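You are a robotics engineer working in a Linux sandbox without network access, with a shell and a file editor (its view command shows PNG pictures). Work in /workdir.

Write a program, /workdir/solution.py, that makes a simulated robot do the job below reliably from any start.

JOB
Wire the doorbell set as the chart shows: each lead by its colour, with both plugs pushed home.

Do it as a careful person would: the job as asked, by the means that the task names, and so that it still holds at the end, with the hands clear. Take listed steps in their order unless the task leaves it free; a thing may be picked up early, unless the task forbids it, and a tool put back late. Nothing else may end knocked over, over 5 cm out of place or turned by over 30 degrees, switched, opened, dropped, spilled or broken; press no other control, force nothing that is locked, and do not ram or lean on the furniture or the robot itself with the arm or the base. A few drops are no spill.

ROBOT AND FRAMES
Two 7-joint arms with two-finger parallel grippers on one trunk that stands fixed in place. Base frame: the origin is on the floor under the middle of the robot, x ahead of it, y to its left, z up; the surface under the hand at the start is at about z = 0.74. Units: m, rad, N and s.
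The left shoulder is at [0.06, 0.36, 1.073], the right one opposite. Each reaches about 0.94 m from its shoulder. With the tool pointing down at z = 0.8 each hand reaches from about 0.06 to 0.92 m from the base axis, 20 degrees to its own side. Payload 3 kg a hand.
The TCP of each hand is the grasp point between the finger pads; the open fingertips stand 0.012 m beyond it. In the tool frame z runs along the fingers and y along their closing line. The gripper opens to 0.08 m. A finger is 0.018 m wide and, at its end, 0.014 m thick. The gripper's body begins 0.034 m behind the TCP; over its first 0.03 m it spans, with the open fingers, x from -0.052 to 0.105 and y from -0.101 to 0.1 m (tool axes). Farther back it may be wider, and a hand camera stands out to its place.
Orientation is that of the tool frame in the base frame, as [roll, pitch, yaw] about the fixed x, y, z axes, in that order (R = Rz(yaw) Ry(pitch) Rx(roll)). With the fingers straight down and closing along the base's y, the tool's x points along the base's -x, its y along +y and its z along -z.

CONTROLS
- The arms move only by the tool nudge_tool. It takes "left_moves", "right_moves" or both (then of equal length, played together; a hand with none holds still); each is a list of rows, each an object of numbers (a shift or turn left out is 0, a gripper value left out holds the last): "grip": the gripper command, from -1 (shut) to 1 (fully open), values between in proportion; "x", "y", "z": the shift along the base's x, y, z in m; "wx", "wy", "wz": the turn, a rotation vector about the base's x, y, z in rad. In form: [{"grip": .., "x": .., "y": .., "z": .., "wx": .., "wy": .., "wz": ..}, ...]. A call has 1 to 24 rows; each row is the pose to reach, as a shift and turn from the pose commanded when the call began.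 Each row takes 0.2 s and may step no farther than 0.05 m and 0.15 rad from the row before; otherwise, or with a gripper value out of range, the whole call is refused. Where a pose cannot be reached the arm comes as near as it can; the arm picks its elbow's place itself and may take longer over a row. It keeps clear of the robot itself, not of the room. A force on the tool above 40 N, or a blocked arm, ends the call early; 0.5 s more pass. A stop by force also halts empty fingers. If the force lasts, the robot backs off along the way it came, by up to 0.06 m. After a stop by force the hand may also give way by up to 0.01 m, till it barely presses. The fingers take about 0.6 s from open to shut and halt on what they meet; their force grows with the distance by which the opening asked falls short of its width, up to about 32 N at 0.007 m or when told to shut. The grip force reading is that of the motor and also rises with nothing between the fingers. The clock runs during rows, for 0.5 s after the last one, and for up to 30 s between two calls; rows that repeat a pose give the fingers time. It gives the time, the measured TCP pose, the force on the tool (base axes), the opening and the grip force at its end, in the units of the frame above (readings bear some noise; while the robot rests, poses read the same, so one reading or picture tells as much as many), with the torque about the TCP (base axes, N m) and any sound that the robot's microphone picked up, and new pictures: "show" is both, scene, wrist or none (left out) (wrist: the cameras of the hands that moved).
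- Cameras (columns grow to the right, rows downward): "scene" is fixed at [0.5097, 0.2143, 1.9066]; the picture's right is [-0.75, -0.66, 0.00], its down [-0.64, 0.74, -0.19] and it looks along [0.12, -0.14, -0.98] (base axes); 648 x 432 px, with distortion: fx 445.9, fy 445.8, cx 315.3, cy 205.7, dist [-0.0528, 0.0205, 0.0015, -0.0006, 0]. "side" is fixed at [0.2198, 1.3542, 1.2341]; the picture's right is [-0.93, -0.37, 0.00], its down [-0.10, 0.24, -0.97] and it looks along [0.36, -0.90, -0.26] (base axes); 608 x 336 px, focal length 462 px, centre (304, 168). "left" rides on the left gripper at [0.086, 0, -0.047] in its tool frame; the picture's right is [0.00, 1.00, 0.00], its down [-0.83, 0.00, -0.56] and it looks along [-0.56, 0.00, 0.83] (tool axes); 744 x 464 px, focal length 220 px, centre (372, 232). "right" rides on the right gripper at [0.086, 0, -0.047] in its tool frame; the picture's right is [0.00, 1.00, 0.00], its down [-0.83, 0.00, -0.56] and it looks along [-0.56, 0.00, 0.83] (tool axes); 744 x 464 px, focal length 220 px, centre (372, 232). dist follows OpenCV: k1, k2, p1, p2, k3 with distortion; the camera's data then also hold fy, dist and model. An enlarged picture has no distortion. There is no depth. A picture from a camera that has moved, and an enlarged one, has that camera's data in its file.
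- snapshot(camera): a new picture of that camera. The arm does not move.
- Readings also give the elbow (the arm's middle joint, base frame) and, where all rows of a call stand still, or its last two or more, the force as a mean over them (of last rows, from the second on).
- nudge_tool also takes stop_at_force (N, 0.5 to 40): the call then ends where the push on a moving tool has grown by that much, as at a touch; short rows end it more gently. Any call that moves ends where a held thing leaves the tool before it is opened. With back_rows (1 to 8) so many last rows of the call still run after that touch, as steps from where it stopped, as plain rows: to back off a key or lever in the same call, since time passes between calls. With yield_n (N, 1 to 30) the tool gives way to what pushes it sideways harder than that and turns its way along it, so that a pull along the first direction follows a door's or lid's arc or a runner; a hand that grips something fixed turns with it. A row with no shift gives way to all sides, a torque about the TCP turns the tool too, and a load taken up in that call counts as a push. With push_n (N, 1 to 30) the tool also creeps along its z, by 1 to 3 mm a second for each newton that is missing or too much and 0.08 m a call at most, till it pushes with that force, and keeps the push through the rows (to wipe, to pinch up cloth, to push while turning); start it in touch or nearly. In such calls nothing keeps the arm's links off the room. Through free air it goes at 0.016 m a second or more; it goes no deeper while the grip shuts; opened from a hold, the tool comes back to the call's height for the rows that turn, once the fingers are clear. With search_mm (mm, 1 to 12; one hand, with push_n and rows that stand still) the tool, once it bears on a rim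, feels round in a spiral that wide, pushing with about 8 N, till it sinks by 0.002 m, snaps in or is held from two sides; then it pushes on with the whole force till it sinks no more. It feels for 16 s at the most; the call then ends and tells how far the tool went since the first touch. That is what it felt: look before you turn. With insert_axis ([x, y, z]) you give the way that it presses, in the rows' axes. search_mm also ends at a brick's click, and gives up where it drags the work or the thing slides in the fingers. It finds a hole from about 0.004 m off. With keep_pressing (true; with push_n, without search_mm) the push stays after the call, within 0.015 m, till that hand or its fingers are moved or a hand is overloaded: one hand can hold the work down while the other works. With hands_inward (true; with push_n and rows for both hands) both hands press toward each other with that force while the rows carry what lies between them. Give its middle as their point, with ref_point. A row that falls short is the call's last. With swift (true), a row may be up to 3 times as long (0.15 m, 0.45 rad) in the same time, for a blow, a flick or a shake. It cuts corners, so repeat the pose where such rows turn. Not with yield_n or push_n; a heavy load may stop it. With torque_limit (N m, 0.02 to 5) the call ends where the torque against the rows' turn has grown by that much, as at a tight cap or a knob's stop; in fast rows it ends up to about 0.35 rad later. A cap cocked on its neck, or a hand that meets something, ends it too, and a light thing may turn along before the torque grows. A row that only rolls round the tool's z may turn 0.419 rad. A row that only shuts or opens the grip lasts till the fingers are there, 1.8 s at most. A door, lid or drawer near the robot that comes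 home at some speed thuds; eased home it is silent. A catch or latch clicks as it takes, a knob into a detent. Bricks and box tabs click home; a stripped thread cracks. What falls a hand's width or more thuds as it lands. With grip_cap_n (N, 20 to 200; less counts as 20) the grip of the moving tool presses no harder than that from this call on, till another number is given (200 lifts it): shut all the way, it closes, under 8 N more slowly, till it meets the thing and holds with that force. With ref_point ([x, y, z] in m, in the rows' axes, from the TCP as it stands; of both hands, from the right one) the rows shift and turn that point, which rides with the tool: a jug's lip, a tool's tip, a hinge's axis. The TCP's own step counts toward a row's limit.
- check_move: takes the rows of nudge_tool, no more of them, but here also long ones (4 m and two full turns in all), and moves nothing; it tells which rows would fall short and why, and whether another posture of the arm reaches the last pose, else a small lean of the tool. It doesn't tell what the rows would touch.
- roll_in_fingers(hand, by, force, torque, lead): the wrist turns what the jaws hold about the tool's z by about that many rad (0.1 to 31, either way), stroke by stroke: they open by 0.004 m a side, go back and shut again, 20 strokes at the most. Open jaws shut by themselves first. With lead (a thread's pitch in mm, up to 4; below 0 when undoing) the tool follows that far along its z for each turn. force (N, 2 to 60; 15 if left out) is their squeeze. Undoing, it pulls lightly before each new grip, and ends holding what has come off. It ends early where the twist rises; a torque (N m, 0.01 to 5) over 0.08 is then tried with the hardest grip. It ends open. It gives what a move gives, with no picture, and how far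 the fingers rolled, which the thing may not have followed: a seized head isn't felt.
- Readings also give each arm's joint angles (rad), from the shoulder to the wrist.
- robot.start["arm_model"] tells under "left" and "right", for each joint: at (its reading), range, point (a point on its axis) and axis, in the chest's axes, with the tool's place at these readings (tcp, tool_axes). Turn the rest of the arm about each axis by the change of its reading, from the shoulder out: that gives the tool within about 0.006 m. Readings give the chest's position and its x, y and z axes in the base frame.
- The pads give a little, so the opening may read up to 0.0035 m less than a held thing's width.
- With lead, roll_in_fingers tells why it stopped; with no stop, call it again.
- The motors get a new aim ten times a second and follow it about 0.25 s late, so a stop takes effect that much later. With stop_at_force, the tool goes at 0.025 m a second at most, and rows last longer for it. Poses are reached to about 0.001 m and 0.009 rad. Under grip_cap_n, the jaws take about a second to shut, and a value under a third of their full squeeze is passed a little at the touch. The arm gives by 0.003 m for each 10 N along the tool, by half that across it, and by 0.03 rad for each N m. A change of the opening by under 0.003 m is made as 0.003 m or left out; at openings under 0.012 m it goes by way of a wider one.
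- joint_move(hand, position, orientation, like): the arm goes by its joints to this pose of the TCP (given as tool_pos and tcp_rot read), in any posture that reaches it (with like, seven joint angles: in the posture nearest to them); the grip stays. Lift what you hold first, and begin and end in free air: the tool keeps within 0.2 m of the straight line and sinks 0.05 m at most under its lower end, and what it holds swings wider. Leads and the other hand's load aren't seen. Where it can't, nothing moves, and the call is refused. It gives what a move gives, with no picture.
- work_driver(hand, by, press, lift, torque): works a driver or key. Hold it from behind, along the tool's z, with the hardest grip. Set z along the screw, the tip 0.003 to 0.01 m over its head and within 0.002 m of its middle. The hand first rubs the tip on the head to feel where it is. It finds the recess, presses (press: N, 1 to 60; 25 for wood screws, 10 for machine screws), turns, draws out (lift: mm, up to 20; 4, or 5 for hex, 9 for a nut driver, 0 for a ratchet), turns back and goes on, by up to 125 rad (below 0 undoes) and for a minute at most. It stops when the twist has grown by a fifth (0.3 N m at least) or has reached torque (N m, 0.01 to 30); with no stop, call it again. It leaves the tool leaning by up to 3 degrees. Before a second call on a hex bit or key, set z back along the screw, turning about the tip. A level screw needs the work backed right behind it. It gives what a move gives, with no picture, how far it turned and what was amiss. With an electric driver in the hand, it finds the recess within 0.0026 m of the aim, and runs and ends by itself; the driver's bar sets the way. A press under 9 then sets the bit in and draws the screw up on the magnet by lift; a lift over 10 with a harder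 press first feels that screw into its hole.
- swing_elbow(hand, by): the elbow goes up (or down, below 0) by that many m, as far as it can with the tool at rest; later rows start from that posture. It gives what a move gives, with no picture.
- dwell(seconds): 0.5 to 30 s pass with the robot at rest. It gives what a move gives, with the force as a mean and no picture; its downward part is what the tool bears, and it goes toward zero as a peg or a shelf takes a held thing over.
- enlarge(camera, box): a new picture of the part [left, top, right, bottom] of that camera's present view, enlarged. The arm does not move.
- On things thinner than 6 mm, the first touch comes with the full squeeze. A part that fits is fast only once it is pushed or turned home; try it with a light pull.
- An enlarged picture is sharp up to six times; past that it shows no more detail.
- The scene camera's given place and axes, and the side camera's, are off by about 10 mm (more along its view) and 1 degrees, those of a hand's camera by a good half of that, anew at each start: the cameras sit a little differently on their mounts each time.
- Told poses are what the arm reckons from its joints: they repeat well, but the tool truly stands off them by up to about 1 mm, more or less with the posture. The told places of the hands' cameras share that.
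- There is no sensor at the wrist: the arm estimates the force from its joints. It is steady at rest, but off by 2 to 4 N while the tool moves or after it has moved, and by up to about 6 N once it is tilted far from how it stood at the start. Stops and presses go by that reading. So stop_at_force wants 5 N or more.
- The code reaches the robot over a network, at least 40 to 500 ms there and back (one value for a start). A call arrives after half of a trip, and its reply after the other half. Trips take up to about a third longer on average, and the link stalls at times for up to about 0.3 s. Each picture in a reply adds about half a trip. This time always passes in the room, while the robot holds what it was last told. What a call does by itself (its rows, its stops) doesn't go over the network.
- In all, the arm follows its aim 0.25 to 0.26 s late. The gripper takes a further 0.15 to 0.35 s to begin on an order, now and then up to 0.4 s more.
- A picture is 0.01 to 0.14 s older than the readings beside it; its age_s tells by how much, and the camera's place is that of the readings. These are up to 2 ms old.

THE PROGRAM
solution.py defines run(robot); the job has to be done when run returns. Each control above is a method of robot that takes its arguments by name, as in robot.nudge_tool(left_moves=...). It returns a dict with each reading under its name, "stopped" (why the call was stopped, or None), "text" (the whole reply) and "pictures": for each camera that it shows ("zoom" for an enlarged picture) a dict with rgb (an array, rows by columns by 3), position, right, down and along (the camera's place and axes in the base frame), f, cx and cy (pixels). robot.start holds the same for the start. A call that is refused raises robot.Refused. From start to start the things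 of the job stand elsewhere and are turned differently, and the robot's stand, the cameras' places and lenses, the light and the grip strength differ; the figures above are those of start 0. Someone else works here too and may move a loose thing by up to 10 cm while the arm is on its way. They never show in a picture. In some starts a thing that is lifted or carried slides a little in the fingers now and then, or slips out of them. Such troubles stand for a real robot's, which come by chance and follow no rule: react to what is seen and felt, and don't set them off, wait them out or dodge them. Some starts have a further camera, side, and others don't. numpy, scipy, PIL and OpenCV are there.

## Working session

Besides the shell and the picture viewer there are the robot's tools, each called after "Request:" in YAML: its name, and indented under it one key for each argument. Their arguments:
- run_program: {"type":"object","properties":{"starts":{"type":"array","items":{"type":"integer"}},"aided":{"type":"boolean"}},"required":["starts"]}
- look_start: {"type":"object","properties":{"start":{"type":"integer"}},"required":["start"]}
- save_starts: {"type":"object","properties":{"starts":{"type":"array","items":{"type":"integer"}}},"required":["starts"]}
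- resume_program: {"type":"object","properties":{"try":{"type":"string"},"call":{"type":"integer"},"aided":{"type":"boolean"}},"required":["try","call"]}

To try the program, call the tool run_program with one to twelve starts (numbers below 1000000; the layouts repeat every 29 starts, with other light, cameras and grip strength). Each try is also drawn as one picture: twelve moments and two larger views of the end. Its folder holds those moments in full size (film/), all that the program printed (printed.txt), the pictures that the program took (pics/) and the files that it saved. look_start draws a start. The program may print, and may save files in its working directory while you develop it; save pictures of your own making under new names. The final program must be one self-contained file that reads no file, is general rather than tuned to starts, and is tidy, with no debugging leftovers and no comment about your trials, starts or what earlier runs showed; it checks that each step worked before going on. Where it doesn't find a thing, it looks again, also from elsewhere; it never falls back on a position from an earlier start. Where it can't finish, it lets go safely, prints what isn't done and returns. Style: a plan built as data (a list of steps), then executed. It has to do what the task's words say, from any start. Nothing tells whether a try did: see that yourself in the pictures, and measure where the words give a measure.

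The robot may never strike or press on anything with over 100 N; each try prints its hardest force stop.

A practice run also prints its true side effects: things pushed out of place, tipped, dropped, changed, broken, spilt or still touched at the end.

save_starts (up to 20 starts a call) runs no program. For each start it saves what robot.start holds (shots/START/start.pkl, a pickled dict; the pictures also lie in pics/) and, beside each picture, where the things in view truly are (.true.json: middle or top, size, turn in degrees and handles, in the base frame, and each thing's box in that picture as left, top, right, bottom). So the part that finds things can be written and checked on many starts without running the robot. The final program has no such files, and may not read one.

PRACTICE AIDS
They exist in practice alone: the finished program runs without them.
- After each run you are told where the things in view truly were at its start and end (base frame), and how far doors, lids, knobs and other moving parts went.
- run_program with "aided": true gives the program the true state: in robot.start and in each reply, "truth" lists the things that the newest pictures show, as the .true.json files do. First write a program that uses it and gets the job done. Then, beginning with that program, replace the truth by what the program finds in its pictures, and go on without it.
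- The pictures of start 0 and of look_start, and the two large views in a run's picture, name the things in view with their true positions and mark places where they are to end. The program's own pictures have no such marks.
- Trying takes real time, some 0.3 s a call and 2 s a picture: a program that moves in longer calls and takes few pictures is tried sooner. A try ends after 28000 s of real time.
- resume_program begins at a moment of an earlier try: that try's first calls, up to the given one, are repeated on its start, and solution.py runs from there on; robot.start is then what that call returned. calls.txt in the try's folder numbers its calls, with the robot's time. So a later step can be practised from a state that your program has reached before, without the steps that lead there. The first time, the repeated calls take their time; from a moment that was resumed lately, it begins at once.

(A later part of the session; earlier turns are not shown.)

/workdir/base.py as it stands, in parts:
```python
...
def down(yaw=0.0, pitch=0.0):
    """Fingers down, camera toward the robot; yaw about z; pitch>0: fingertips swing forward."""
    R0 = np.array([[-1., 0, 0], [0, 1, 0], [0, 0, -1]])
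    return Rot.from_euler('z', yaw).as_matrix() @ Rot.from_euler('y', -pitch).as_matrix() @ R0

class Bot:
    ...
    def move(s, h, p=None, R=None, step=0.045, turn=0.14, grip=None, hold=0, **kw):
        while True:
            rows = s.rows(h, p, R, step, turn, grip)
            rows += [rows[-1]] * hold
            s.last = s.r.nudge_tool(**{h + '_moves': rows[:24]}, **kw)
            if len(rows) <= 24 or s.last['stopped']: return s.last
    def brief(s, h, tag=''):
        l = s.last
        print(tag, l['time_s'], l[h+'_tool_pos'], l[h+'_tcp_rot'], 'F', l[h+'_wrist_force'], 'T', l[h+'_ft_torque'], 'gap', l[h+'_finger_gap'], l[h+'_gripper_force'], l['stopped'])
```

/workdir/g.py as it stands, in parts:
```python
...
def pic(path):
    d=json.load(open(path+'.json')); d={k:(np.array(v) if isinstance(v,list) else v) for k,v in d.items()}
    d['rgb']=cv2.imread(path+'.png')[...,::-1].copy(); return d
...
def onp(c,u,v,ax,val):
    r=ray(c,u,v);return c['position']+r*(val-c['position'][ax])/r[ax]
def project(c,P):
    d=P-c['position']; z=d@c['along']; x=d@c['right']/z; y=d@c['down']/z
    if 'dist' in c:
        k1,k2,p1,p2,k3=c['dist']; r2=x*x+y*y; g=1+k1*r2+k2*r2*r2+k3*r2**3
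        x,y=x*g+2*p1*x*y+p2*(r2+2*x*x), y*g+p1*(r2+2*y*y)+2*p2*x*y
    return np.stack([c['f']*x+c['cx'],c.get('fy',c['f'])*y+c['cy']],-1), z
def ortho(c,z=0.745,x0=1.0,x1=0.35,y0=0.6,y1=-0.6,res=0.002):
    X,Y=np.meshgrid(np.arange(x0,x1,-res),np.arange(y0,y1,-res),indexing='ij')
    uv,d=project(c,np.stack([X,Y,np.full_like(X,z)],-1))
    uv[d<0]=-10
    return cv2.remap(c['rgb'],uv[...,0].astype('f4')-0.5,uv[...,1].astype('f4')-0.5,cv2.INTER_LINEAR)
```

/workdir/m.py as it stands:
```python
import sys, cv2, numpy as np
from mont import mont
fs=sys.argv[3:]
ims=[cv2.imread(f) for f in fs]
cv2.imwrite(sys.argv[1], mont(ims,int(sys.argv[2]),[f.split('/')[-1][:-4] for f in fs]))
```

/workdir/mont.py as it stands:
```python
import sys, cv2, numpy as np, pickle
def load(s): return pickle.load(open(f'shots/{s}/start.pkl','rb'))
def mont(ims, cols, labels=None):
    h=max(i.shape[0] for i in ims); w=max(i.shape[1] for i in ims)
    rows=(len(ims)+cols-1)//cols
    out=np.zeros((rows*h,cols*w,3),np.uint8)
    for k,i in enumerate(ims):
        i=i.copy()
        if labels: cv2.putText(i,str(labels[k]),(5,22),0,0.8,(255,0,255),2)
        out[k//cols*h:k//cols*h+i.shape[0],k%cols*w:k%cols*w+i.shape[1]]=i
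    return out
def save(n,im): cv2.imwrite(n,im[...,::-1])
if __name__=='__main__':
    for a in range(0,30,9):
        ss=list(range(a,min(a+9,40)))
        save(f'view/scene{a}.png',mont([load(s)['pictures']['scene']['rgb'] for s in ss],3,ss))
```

View /workdir/view/a.png

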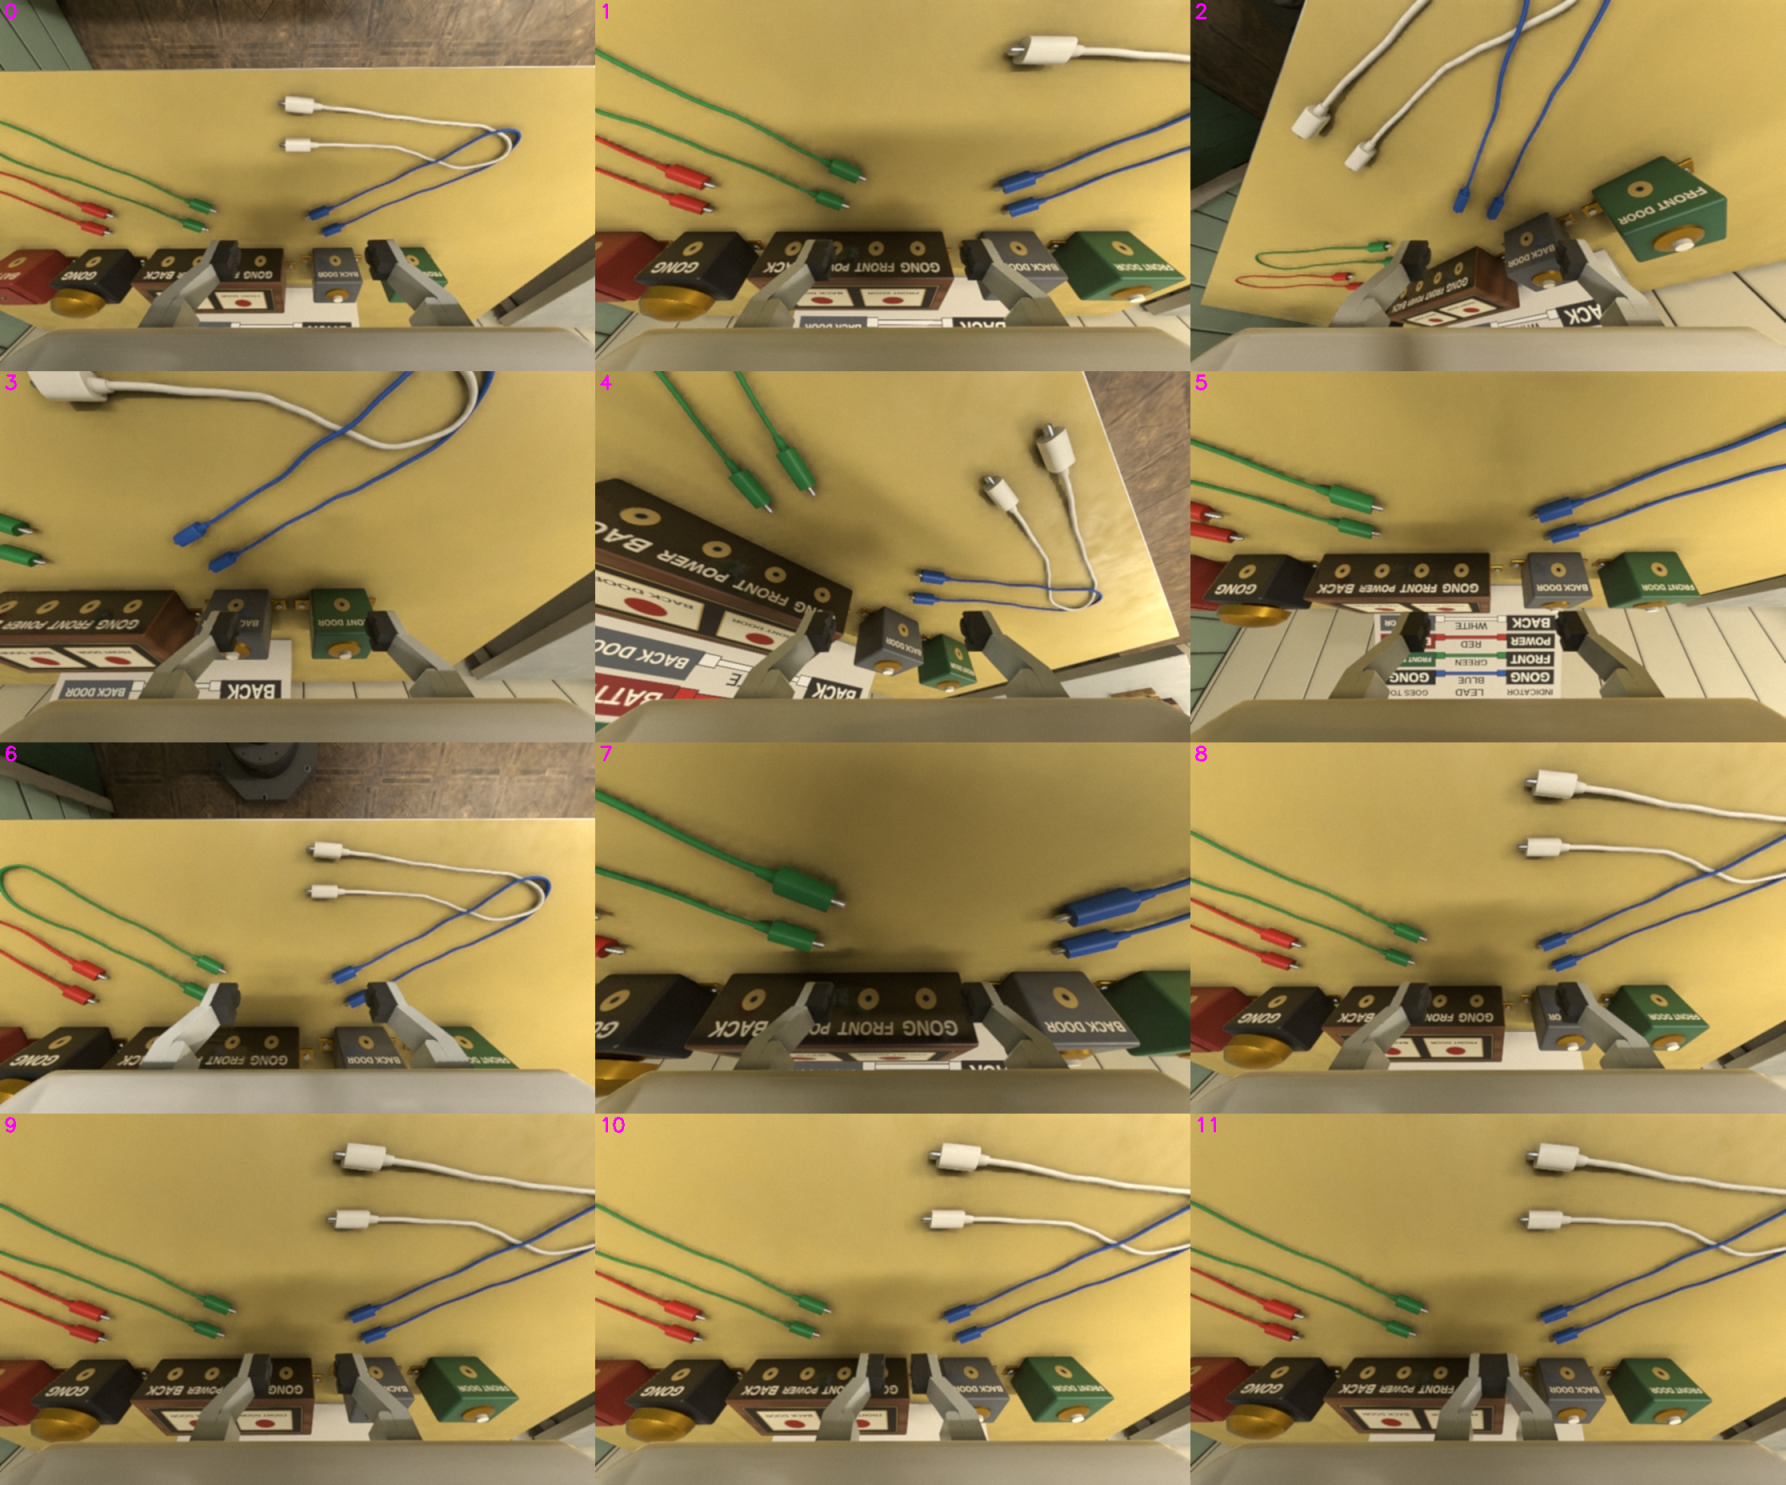

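```bash
cd /workdir; cat > t1.py <<'EOF'
from g import *
from mont import *
from scipy.optimize import least_squares
from scipy.spatial.transform import Rotation as Rot
np.set_printoptions(precision=4,suppress=True,linewidth=200)
L=pickle.load(open('runs/004_start1/calib.pkl','rb'))
def sample(c,P,im):
    uv,d=project(c,P); uv[d<0.01]=-10
    return cv2.remap(im,uv[...,0].astype('f4')-0.5,uv[...,1].astype('f4')-0.5,cv2.INTER_LINEAR)
def front(c,X,res=0.0005):
    Z,Y=np.meshgrid(np.arange(0.84,0.72,-res),np.arange(0.45,-0.42,-res),indexing='ij')
    return sample(c,np.stack([np.full_like(Y,X),Y,Z],-1),c['rgb'])
ims=[front(L[i][1]['pictures'][L[i][0]],0.78) for i in (1,5,7,13,17,19)]
save('view/a.png',mont(ims,1))
for h,r in L[:3]+L[12:15]:
    c=r['pictures'][h]; R=Rot.from_euler('xyz',r[h+'_tcp_rot']).as_matrix()
    print(R.T@(c['position']-r[h+'_tool_pos']),R.T@c['along'],R.T@c['right'],c['position'],c['f'])
EOF
python3 t1.py
```

```text
[ 0.0845 -0.0007 -0.0456] [-0.5614 -0.0003  0.8276] [0.0001 1.     0.0005] [0.4953 0.1754 0.9457] 219.7
[ 0.0848 -0.0006 -0.0459] [-0.5613 -0.0007  0.8276] [0.0006 1.     0.0012] [0.5713 0.0732 0.8865] 219.7
[ 0.0844 -0.0005 -0.0456] [-0.5621 -0.0015  0.8271] [0.     1.     0.0019] [0.5917 0.3326 0.8973] 219.7
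[ 0.0857  0.001  -0.0475] [-0.5606 -0.0012  0.828 ] [-0.      1.      0.0014] [ 0.4939 -0.1245  0.9469] 219.7
[ 0.0858  0.0007 -0.0477] [-0.5611 -0.0005  0.8277] [0.001  1.     0.0012] [ 0.5704 -0.0241  0.8892] 219.7
[ 0.0854  0.0005 -0.0472] [-0.5624  0.0007  0.8268] [0.0014 1.     0.0001] [ 0.5911 -0.2826  0.899 ] 219.7
```

View /workdir/view/a.png

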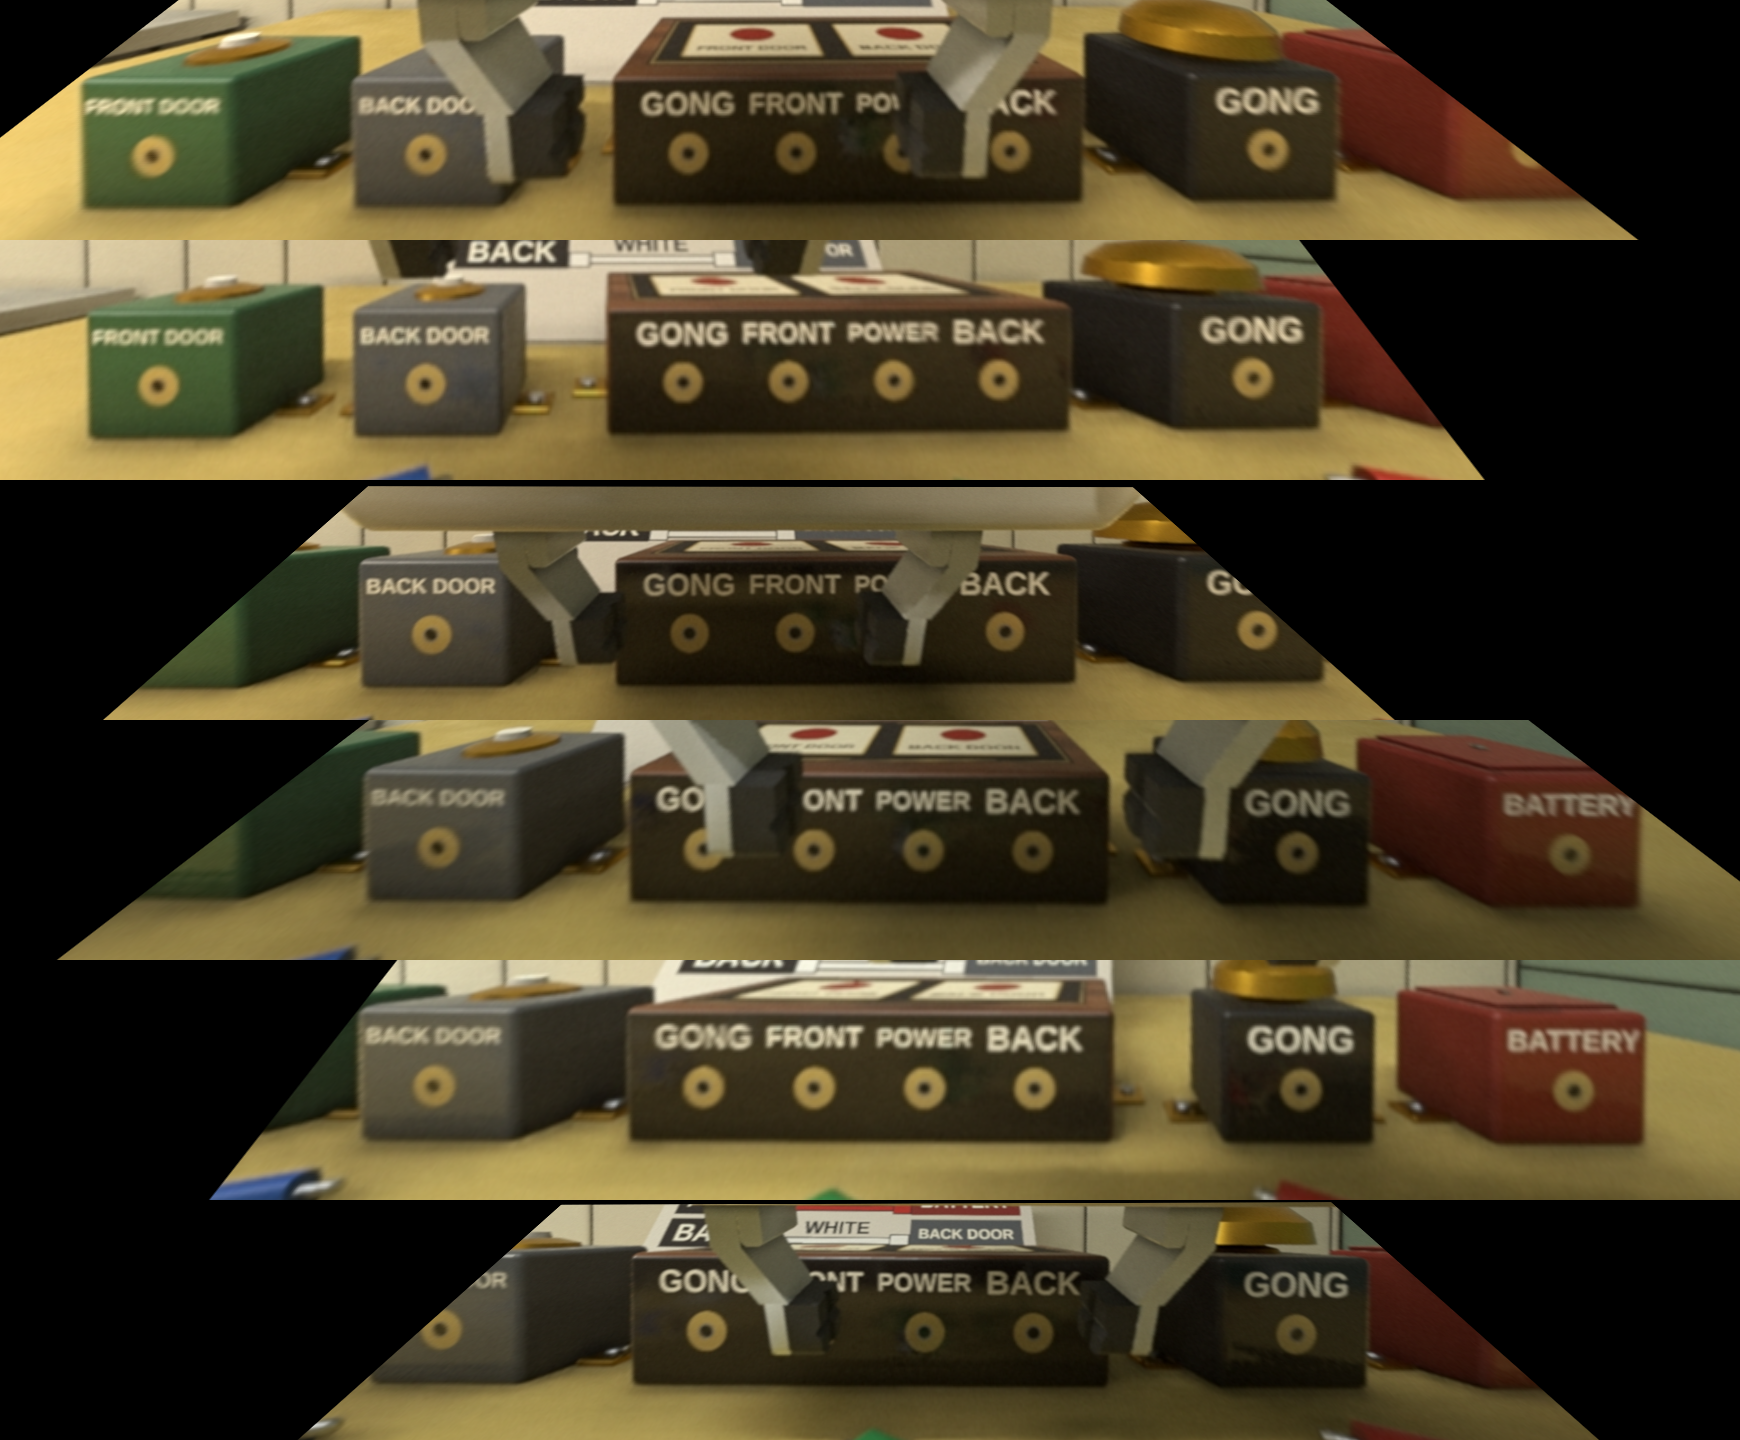

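```bash
cd /workdir; cat > t2.py <<'EOF'
from g import *
from mont import *
import sys
from scipy.optimize import least_squares
from scipy.spatial.transform import Rotation as Rot
from scipy import ndimage as ndi
np.set_printoptions(precision=4,suppress=True,linewidth=200)
L=pickle.load(open('runs/004_start1/calib.pkl','rb'))
def sample(c,P,im):
    uv,d=project(c,P); uv[d<0.01]=-10
    return cv2.remap(im,uv[...,0].astype('f4')-0.5,uv[...,1].astype('f4')-0.5,cv2.INTER_LINEAR)
def rings(c,X):
    res=0.001
    zs=np.arange(0.80,0.73,-res); ys=np.arange(0.55,-0.55,-res)
    Z,Y=np.meshgrid(zs,ys,indexing='ij')
    g=c['rgb'].astype('f4'); g=g[...,0]*.3+g[...,1]*.9-g[...,2]*.2
    im=sample(c,np.stack([np.full_like(Y,X),Y,Z],-1),g)
    r=np.hypot(*np.mgrid[-14:15,-14:15])
    t=cv2.GaussianBlur(((r<10)&(r>2.8)).astype('f4'),(0,0),0.8)
    s=cv2.matchTemplate(im,t,cv2.TM_CCOEFF_NORMED)
    out=[]
    for i,j in zip(*np.nonzero((s==ndi.maximum_filter(s,15))&(s>0.75))):
        p=np.array([X,ys[j+14],zs[i+14]]);
        for it in range(2):
            a=np.linspace(0,2*np.pi,48,endpoint=False); rr=np.arange(0.006,0.014,0.0002)
            D=np.stack([0*a,np.cos(a),np.sin(a)],-1)
            prof=sample(c,p+D[:,None]*rr[None,:,None],g)
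            gr=-np.gradient(ndi.gaussian_filter1d(prof,2,axis=1),axis=1)
            w=np.maximum(gr-0.5*gr.max(1,keepdims=True),0)+1e-9
            e=(w*rr).sum(1)/w.sum(1)
            A=np.c_[D[:,1:],np.ones(48)]; ok=np.ones(48,bool)
            for k in range(4):
                x=np.linalg.lstsq(A[ok],e[ok],rcond=None)[0]; ok=np.abs(A@x-e)<max(0.0004,np.median(np.abs(A@x-e))*2)
            p[1:]+=x[:2]
        out.append((p,x[2],np.std(A@x-e),s[i,j]))
    return out
Ys=np.array([0.37,0.235,0.105,0.052,-0.003,-0.056,-0.19,-0.33])
for hand in ('left','right'):
    obs=[]
    for n,(h,r) in enumerate(L):
        if h!=hand: continue
        c=r['pictures'][h]
        for p,rad,sd,s in rings(c,0.78):
            k=np.argmin(abs(Ys-p[1]))
            if sd<0.0004: obs.append((c,k,project(c,p)[0],n,rad,p))
    def cam(c,x):
        Rc=np.c_[c['right'],c['down'],c['along']]; R=Rc@Rot.from_rotvec(x[3:6]).as_matrix()
        return dict(c,position=c['position']+Rc@x[:3],right=R[:,0],down=R[:,1],along=R[:,2])
    def f(x):
        P=x[6:].reshape(-1,3)
        return np.concatenate([project(cam(c,x),P[k])[0]-uv for c,k,uv,n,_,_ in obs])
    x0=np.r_[np.zeros(6),np.c_[np.full(8,.78),Ys,np.full(8,.765)].ravel()]
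    s=least_squares(f,x0,x_scale=0.001)
    cov=np.linalg.pinv(s.jac.T@s.jac)*np.mean(s.fun**2)
    print(hand,len(obs),s.x[:6],np.sqrt(np.diag(cov))[:9],'rms',np.sqrt(np.mean(s.fun**2)));print(s.x[6:].reshape(-1,3))
    P=s.x[6:].reshape(-1,3)
    print('rad',np.mean([o[4]*np.linalg.norm(P[o[1]]-cam(o[0],s.x)['position'])/np.linalg.norm(o[5]-o[0]['position']) for o in obs]))
    r=s.fun.reshape(-1,2)
    for n in sorted(set(o[3] for o in obs)): print(n,[(int(o[1]),*np.round(r[i],2).tolist()) for i,o in enumerate(obs) if o[3]==n])
    pickle.dump(s.x,open(f'cal1_{hand}.pkl','wb'))
EOF
python3 t2.py
```

```text
left 61 [-0.003   0.0001 -0.016   0.0043 -0.0019  0.0057] [0.0001 0.0001 0.0001 0.0003 0.0003 0.0002 0.0001 0.0001 0.0002] rms 0.1280250310087425
[[  0.7777   0.3791   0.7701]
 [  0.7778   0.2391   0.7702]
 [  0.778    0.1033   0.7701]
 [  0.778    0.0472   0.77  ]
 [  0.7782  -0.0089   0.7699]
 [  0.7777  -0.0644   0.7703]
 [  0.778   -0.2004   0.7702]
 [ 12.5543 -41.0414  21.5332]]
rad 0.010335733492077342
0 [(6, -0.01, 0.01), (2, -0.06, -0.06), (5, -0.02, -0.08), (1, -0.11, -0.04)]
1 [(6, 0.02, -0.15), (2, -0.08, -0.06), (3, -0.12, -0.04), (1, -0.12, -0.1), (0, -0.21, -0.08)]
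2 [(2, 0.01, 0.01), (3, 0.02, -0.08), (1, -0.1, 0.08), (0, -0.01, 0.13)]
3 [(4, -0.1, -0.09), (2, -0.13, -0.05), (3, -0.15, -0.01), (1, -0.08, -0.03), (0, 0.03, -0.15)]
4 [(2, 0.08, 0.1), (3, 0.02, 0.13), (4, -0.11, 0.07), (5, -0.01, -0.01), (1, 0.22, 0.09)]
5 [(6, 0.23, -0.22), (3, 0.15, -0.07), (4, 0.18, -0.24), (5, 0.2, -0.16), (2, 0.21, 0.03), (1, 0.15, 0.1), (0, 0.04, 0.15)]
6 [(6, 0.01, 0.03), (2, 0.29, -0.0), (3, 0.18, -0.04), (1, 0.32, -0.19)]
7 [(5, -0.32, 0.02), (6, -0.26, -0.17), (2, -0.31, 0.01), (3, -0.36, -0.04), (1, -0.29, 0.08)]
8 [(5, 0.18, 0.12), (6, 0.2, 0.18), (2, 0.21, 0.04), (3, 0.22, 0.05), (0, 0.22, -0.04)]
9 [(4, -0.01, 0.04), (5, 0.02, 0.04), (6, -0.0, 0.09), (2, -0.1, 0.03), (0, -0.07, 0.0)]
10 [(4, -0.04, 0.04), (5, -0.01, 0.05), (6, -0.06, 0.14), (3, 0.02, 0.1), (1, 0.02, 0.06), (0, -0.01, -0.0)]
11 [(6, 0.01, 0.11), (4, 0.12, 0.01), (5, 0.14, -0.0), (3, 0.14, 0.01), (1, 0.19, 0.03), (0, 0.12, -0.01)]
right 63 [ 0.004  -0.0051 -0.0038  0.005  -0.0063 -0.0031] [0.0002 0.0002 0.0001 0.0004 0.0004 0.0003 0.        nan 0.    ] rms 0.16931232751895825
[[-25.6709  16.5643  17.0039]
 [  0.7774   0.2387   0.7708]
 [  0.7779   0.1036   0.7703]
 [  0.7782   0.0477   0.7701]
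 [  0.7781  -0.0084   0.7703]
 [  0.7781  -0.0644   0.7703]
 [  0.7782  -0.2004   0.7702]
 [  0.7781  -0.3404   0.7701]]
rad 0.010363307407695201
12 [(1, 0.02, -0.01), (2, -0.02, -0.08), (5, -0.05, 0.08), (6, -0.04, 0.09), (7, 0.09, 0.04)]
13 [(1, -0.23, -0.36), (3, -0.03, -0.42), (4, -0.1, -0.35), (5, 0.01, -0.27), (6, 0.07, -0.4), (7, 0.1, -0.35)]
14 [(4, -0.07, 0.16), (5, -0.06, 0.15), (6, -0.18, 0.19), (7, -0.3, 0.25)]
15 [(3, 0.08, 0.06), (4, 0.11, 0.2), (5, 0.14, 0.12), (6, 0.15, 0.08), (7, 0.17, -0.02)]
16 [(2, -0.04, 0.21), (3, 0.04, 0.02), (4, -0.02, 0.11), (5, -0.0, 0.05), (6, 0.08, -0.22)]
17 [(1, -0.16, 0.14), (2, -0.32, -0.03), (3, -0.29, -0.01), (4, -0.28, 0.09), (5, -0.29, 0.05), (6, -0.28, 0.09), (7, -0.54, 0.0)]
18 [(1, 0.17, -0.35), (4, 0.08, -0.14), (5, 0.09, -0.16), (6, 0.14, -0.07), (7, 0.47, -0.19)]
19 [(2, 0.58, -0.2), (4, 0.25, -0.15), (5, 0.15, -0.14), (6, -0.08, -0.2)]
20 [(1, 0.08, 0.11), (2, -0.12, -0.02), (4, -0.06, 0.07), (5, -0.07, 0.09), (7, 0.01, 0.11)]
21 [(1, 0.02, 0.1), (2, -0.06, 0.04), (3, 0.07, 0.06), (5, -0.06, 0.12), (6, 0.01, 0.18), (7, 0.01, 0.13)]
22 [(1, 0.06, 0.14), (2, -0.02, 0.06), (3, 0.06, 0.08), (6, 0.04, 0.18), (7, 0.01, 0.12)]
23 [(1, 0.08, 0.14), (2, -0.03, 0.04), (3, 0.08, 0.12), (4, -0.03, 0.09), (6, 0.02, 0.18), (7, 0.01, 0.1)]/workdir/t2.py:55: RuntimeWarning: invalid value encountered in sqrt
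  print(hand,len(obs),s.x[:6],np.sqrt(np.diag(cov))[:9],'rms',np.sqrt(np.mean(s.fun**2)));print(s.x[6:].reshape(-1,3))
```

```bash
cd /workdir; cat > t3.py <<'EOF'
from g import *
from mont import *
from scipy.spatial.transform import Rotation as Rot
np.set_printoptions(precision=4,suppress=True,linewidth=200)
def cam(c,x):
    Rc=np.c_[c['right'],c['down'],c['along']]; R=Rc@Rot.from_rotvec(x[3:6]).as_matrix()
    return dict(c,position=c['position']+Rc@x[:3],right=R[:,0],down=R[:,1],along=R[:,2])
CL={h:pickle.load(open(f'cal1_{h}.pkl','rb'))[:6] for h in ('left','right')}
if __name__=='__main__':
    P='runs/003_start1/pics/'
    z=cam(pic(P+'004_zoom'),CL['left']); l=cam(pic(P+'008_zoom'),CL['left']); a=cam(pic(P+'002_left'),CL['left']);r=cam(pic(P+'011_right'),CL['right'])
    o=ortho(z,0.7475,0.73,0.64,0.06,-0.04,0.0001); o2=ortho(l,0.7475,0.75,0.66,0.27,0.17,0.0001)
    save('view/a.png',mont([o,o2],2))
    print(onp(a,380,273,2,.74), onp(a,380,314,0,.778),onp(a,281,273,2,.74),onp(a,459,273,2,.74))
    print('gong top',onp(r,1105-744,424,0,.778),onp(r,1036-744,424,0,.778),onp(r,1175-744,424,0,.778))
    print('back',onp(a,380,365,2,.81))
    print(CL)
EOF
python3 t3.py
```

```text
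[0.7822 0.037  0.74  ] [0.778  0.0347 0.8082] [ 0.781  -0.0992  0.74  ] [0.7831 0.1462 0.74  ]
gong top [ 0.778  -0.2013  0.8082] [ 0.778  -0.2382  0.8086] [ 0.778  -0.1639  0.8079]
back [0.889  0.0363 0.81  ]
{'left': array([-0.003 ,  0.0001, -0.016 ,  0.0043, -0.0019,  0.0057]), 'right': array([ 0.004 , -0.0051, -0.0038,  0.005 , -0.0063, -0.0031])}
```

View /workdir/view/a.png

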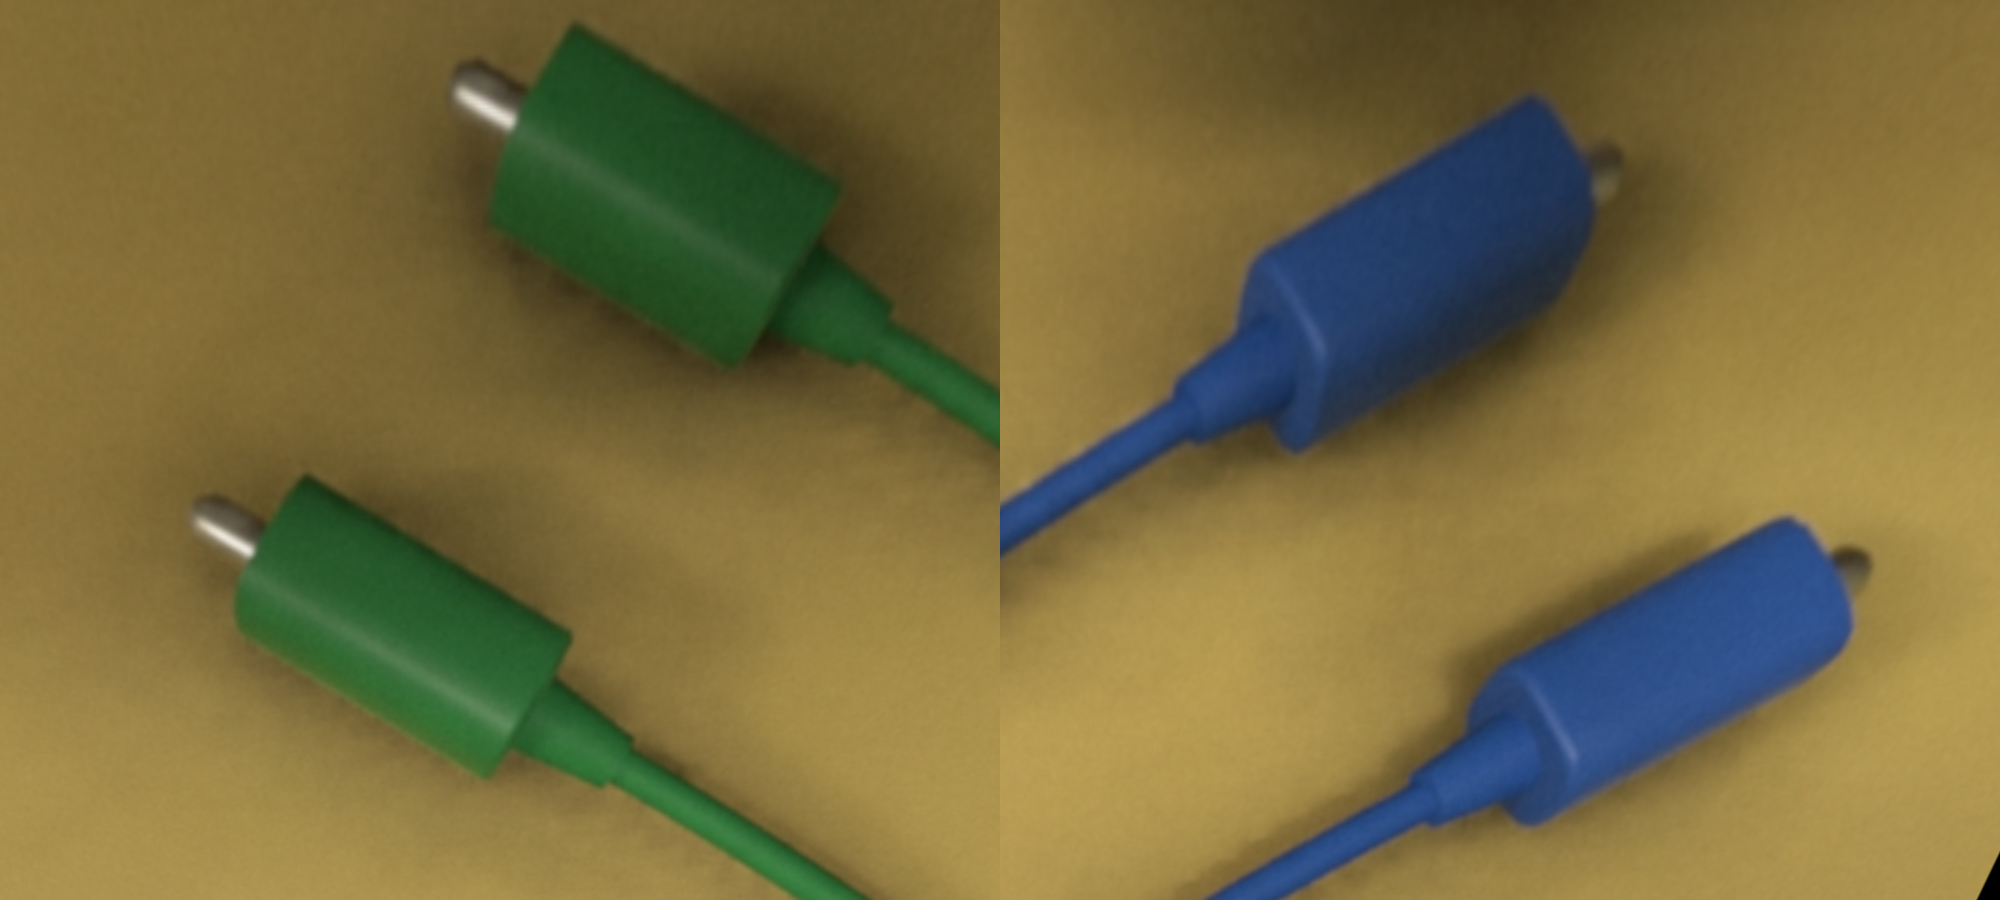

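```bash
cd /workdir; cat base.py > solution.py; cat >> solution.py <<'EOF'

def run(robot):
    b = Bot(robot)
    def zoom(h,P,k=4):
        c=robot.snapshot(camera=h)['pictures'][h]
        d=np.array(P)-c['position']; u=c['cx']+c['f']*(d@c['right'])/(d@c['along']); v=c['cy']+c['f']*(d@c['down'])/(d@c['along'])
        w,hh=372/k,232/k
        u=np.clip(u,w,744-w); v=np.clip(v,hh,464-hh)
        robot.enlarge(camera=h,box=[int(u-w),int(v-hh),int(u+w),int(v+hh)])
    def tr():
        print([ (t['centre'],t['tilt']) for t in b.last.get('truth',[]) if t['name']=='blue plug'] if isinstance(b.last.get('truth'),list) else b.last.get('truth'))
    b.move('right',[0.70,-0.14,0.86],down(np.pi/2,0.6))
    yaw=np.radians(-61.7); T=0.25
    P=np.array([0.682,0.207,0.756]); d=np.array([np.cos(yaw),np.sin(yaw),0])
    P=P-d*0.004
    b.move('left',P+[0,0,0.07],down(yaw,T),grip=-0.2,hold=2,show='wrist'); b.brief('left')
    b.move('left',P,down(yaw,T),step=0.02,hold=1,stop_at_force=8,show='wrist'); b.brief('left')
    b.last=robot.nudge_tool(left_moves=[{'grip':-1}]); b.brief('left','grip')
    zoom('left',P,3)
    b.move('left',P+[0,0,0.08],down(yaw,T),step=0.02); b.brief('left')
    S=np.array([0.778,0.1034,0.7701]); off=np.array([-0.019-0.010,0,0.0085])
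    b.move('left',S+off+[-0.04,0,0.05],down(0,T),step=0.03); b.brief('left')
    b.move('left',S+off+[-0.04,0,0],down(0,T),step=0.02,hold=1); b.brief('left')
    zoom('left',S+off+[-0.04,0,0],3)
    zoom('right',S+off+[-0.04,0,0.03],2)
    b.move('left',S+off+[-0.004,0,0],down(0,T),step=0.02,hold=1); b.brief('left')
    zoom('right',S,6)
    for k in range(12):
        b.last=robot.nudge_tool(left_moves=[{'x':0.002}]*3); b.brief('left','push'); 
        if 'lick' in b.last['text'] or 'sound' in b.last['text']: print(b.last['text'])
        if b.last['left_wrist_force'][0]<-25: break
    zoom('right',S,6)
    for k in range(5):
        b.last=robot.nudge_tool(left_moves=[{'x':-0.0015}]*3); b.brief('left','pull'); 
        if b.last['left_wrist_force'][0]>4: break
    b.last=robot.nudge_tool(left_moves=[{'x':0.004}]*3); b.brief('left','push'); 
    b.last=robot.nudge_tool(left_moves=[{'grip':-0.2}]); b.brief('left','open')
    b.move('left',S+off+[-0.0,0,0.08],down(0,T),step=0.02,hold=1,show='both'); b.brief('left')
    tr()
    zoom('right',S,6)
    zoom('left',S,3)
EOF
```

```text
(no output)
```

Request:
run_program:
  starts: [1]
  aided: true

```text
start 1: the program ran to its end; ended at 49 s after 41 calls; force stops 0; side effects: none; picture: runs/005_start1/film.png
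truly, at the start (base frame, m): green lead middle [0.61, -0.122, 0.743]; green plug middle [0.666, 0.021, 0.747], turned 142.0 degrees; green plug middle [0.709, -0.005, 0.747], turned -21.0 degrees; white lead middle [0.562, 0.325, 0.743]; white plug middle [0.521, 0.176, 0.747], turned 168.0 degrees; white plug middle [0.567, 0.174, 0.747], turned 173.0 degrees; blue lead middle [0.624, 0.349, 0.744]; blue plug middle [0.682, 0.207, 0.747], turned 34.0 degrees; blue plug middle [0.721, 0.231, 0.747], turned 36.0 degrees; red lead middle [0.607, -0.287, 0.743]; red plug middle [0.674, -0.149, 0.747], turned 138.0 degrees; red plug middle [0.715, -0.178, 0.747], turned 131.0 degrees
truly, at the end (base frame, m): green lead middle [0.61, -0.122, 0.743]; green plug middle [0.666, 0.021, 0.747], turned 142.0 degrees; green plug middle [0.709, -0.005, 0.747], turned -21.0 degrees; white lead middle [0.57, 0.317, 0.743]; white plug middle [0.521, 0.175, 0.747], turned 2.0 degrees; white plug middle [0.564, 0.161, 0.747], turned -1.0 degrees; blue lead middle [0.604, 0.176, 0.752]; blue plug middle [0.763, 0.104, 0.77], turned -102.0 degrees; blue plug middle [0.743, 0.229, 0.747], turned -108.0 degrees; red lead middle [0.607, -0.287, 0.743]; red plug middle [0.674, -0.149, 0.747], turned 138.0 degrees; red plug middle [0.715, -0.178, 0.747], turned 131.0 degrees; wiring chart middle [1.021, 0.096, 0.873], turned -91.0 degrees
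1] T [0.18, -0.02, 0.13] gap 0.0143 24.8 None
 19.9 [0.7448, 0.1032, 0.7786] [-3.142, 0.251, -3.14] F [-2.1, -0.7, -2.1] T [0.06, -0.16, 0.01] gap 0.0143 25.0 None
push 21.9 [0.7473, 0.1031, 0.7786] [-3.142, 0.251, -3.14] F [-2.8, -0.8, -1.3] T [0.12, -0.19, -0.02] gap 0.0143 25.1 None
push 23.2 [0.7492, 0.1034, 0.7786] [-3.142, 0.251, -3.14] F [-3.8, 1.9, -2.7] T [-0.05, -0.31, 0.08] gap 0.0143 25.2 None
push 24.5 [0.75, 0.1038, 0.7786] [-3.142, 0.251, -3.138] F [-4.1, 3.6, 0.0] T [-0.04, -0.06, 0.15] gap 0.0141 24.8 None
push 25.8 [0.7516, 0.1037, 0.7787] [-3.142, 0.25, -3.138] F [-6.8, 3.5, -0.5] T [-0.11, -0.16, 0.1] gap 0.0141 25.0 None
push 27.1 [0.7519, 0.1037, 0.7788] [3.141, 0.248, -3.138] F [-10.9, 3.4, -0.1] T [-0.09, -0.16, 0.11] gap 0.0141 24.9 None
push 28.5 [0.7542, 0.1038, 0.7788] [3.14, 0.248, -3.138] F [-12.3, 3.7, 2.3] T [-0.12, -0.14, 0.14] gap 0.0141 25.3 None
push 29.8 [0.7572, 0.1036, 0.779] [3.141, 0.248, -3.138] F [-9.4, 1.7, 0.2] T [0.06, -0.25, 0.14] gap 0.0141 25.3 None
push 31.1 [0.7587, 0.1038, 0.7789] [3.141, 0.246, -3.138] F [-9.5, 4.1, 1.7] T [-0.16, -0.07, 0.06] gap 0.0141 24.7 None
push 32.4 [0.7587, 0.1037, 0.7789] [3.14, 0.244, -3.138] F [-14.0, 4.9, 2.9] T [-0.16, -0.04, 0.06] gap 0.0141 24.9 None
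push 33.8 [0.7588, 0.1037, 0.779] [3.14, 0.241, -3.14] F [-21.0, 6.3, 4.9] T [-0.15, 0.02, 0.08] gap 0.0141 24.5 None
push 35.1 [0.7589, 0.1037, 0.779] [3.138, 0.237, -3.14] F [-28.4, 7.7, 6.6] T [-0.13, -0.01, 0.08] gap 0.0141 25.0 None
pull 37.0 [0.7589, 0.1037, 0.779] [3.138, 0.239, -3.14] F [-25.2, 6.4, 5.8] T [-0.13, 0.02, 0.06] gap 0.0141 25.0 None
pull 38.4 [0.7589, 0.1037, 0.7789] [3.14, 0.241, -3.14] F [-17.8, 5.0, 3.7] T [-0.16, 0.04, 0.04] gap 0.0141 25.2 None
pull 39.7 [0.7588, 0.1037, 0.7789] [3.14, 0.243, -3.14] F [-14.0, 5.0, 2.8] T [-0.16, 0.0, 0.04] gap 0.0141 25.0 None
pull 41.0 [0.7588, 0.1038, 0.7789] [-3.142, 0.244, -3.14] F [-10.8, 3.7, 2.0] T [-0.17, 0.0, 0.03] gap 0.0141 24.8 None
pull 42.3 [0.7587, 0.1038, 0.7788] [3.141, 0.248, -3.14] F [-3.8, 2.4, 0.2] T [-0.19, -0.04, 0.0] gap 0.0141 24.6 None
push 43.6 [0.7588, 0.1037, 0.7789] [3.14, 0.241, -3.14] F [-18.1, 5.1, 4.0] T [-0.17, -0.01, 0.06] gap 0.0141 25.3 None
open 45.8 [0.7588, 0.1038, 0.779] [3.14, 0.241, -3.14] F [-0.4, 0.5, -0.5] T [-0.19, -0.12, 0.01] gap 0.0321 0.0 None
 47.7 [0.7541, 0.1023, 0.8584] [3.138, 0.256, 3.141] F [-0.7, 1.1, -2.1] T [-0.05, -0.1, -0.25] gap 0.0321 0.2 None
[([0.763, 0.104, 0.77], 90), ([0.743, 0.229, 0.747], 90)]
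```

```bash
cd /workdir; head -12 runs/005_start1/printed.txt; P=runs/005_start1/pics; ls $P/*.png; python3 m.py view/a.png 2 $(ls $P/*zoom.png | head -8); python3 m.py view/b.png 2 $(ls $P/*left.png $P/*scene.png| tail -8)
```

```text
 5.9 [0.6796, 0.2106, 0.8255] [3.14, 0.253, 2.065] F [-0.9, 0.9, -1.6] T [-0.05, -0.09, 0.05] gap 0.0317 0.0 None
 9.8 [0.6803, 0.2108, 0.7567] [-3.138, 0.246, 2.065] F [-0.7, -2.3, -0.9] T [0.32, 0.03, 0.14] gap 0.0317 0.1 None
grip 11.2 [0.6802, 0.2109, 0.7567] [-3.138, 0.246, 2.067] F [-0.7, -2.3, -0.9] T [0.32, 0.03, 0.15] gap 0.0143 25.6 None
 13.4 [0.6799, 0.21, 0.8358] [-3.141, 0.248, 2.066] F [-1.0, -0.5, -1.9] T [0.12, 0.03, -0.01] gap 0.0143 25.8 None
 15.7 [0.7096, 0.1033, 0.8284] [3.141, 0.251, 3.137] F [-0.6, 0.0, -2.7] T [-0.02, -0.06, -0.08] gap 0.0143 24.7 None
 17.2 [0.7087, 0.1039, 0.7787] [-3.14, 0.251, -3.14] F [-1.7, -0.2, -1.1] T [0.18, -0.02, 0.13] gap 0.0143 24.8 None
 19.9 [0.7448, 0.1032, 0.7786] [-3.142, 0.251, -3.14] F [-2.1, -0.7, -2.1] T [0.06, -0.16, 0.01] gap 0.0143 25.0 None
push 21.9 [0.7473, 0.1031, 0.7786] [-3.142, 0.251, -3.14] F [-2.8, -0.8, -1.3] T [0.12, -0.19, -0.02] gap 0.0143 25.1 None
push 23.2 [0.7492, 0.1034, 0.7786] [-3.142, 0.251, -3.14] F [-3.8, 1.9, -2.7] T [-0.05, -0.31, 0.08] gap 0.0143 25.2 None
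push 24.5 [0.75, 0.1038, 0.7786] [-3.142, 0.251, -3.138] F [-4.1, 3.6, 0.0] T [-0.04, -0.06, 0.15] gap 0.0141 24.8 None
push 25.8 [0.7516, 0.1037, 0.7787] [-3.142, 0.25, -3.138] F [-6.8, 3.5, -0.5] T [-0.11, -0.16, 0.1] gap 0.0141 25.0 None
push 27.1 [0.7519, 0.1037, 0.7788] [3.141, 0.248, -3.138] F [-10.9, 3.4, -0.1] T [-0.09, -0.16, 0.11] gap 0.0141 24.9 None
runs/005_start1/pics/000_left.png
runs/005_start1/pics/000_right.png
runs/005_start1/pics/000_scene.png
runs/005_start1/pics/000_side.png
runs/005_start1/pics/002_left.png
runs/005_start1/pics/004_left.png
runs/005_start1/pics/007_left.png
runs/005_start1/pics/008_zoom.png
runs/005_start1/pics/013_left.png
runs/005_start1/pics/014_zoom.png
runs/005_start1/pics/015_right.png
runs/005_start1/pics/016_zoom.png
runs/005_start1/pics/018_right.png
runs/005_start1/pics/019_zoom.png
runs/005_start1/pics/034_right.png
runs/005_start1/pics/035_zoom.png
runs/005_start1/pics/045_left.png
runs/005_start1/pics/045_scene.png
runs/005_start1/pics/046_right.png
runs/005_start1/pics/047_zoom.png
runs/005_start1/pics/048_left.png
runs/005_start1/pics/049_zoom.png
```

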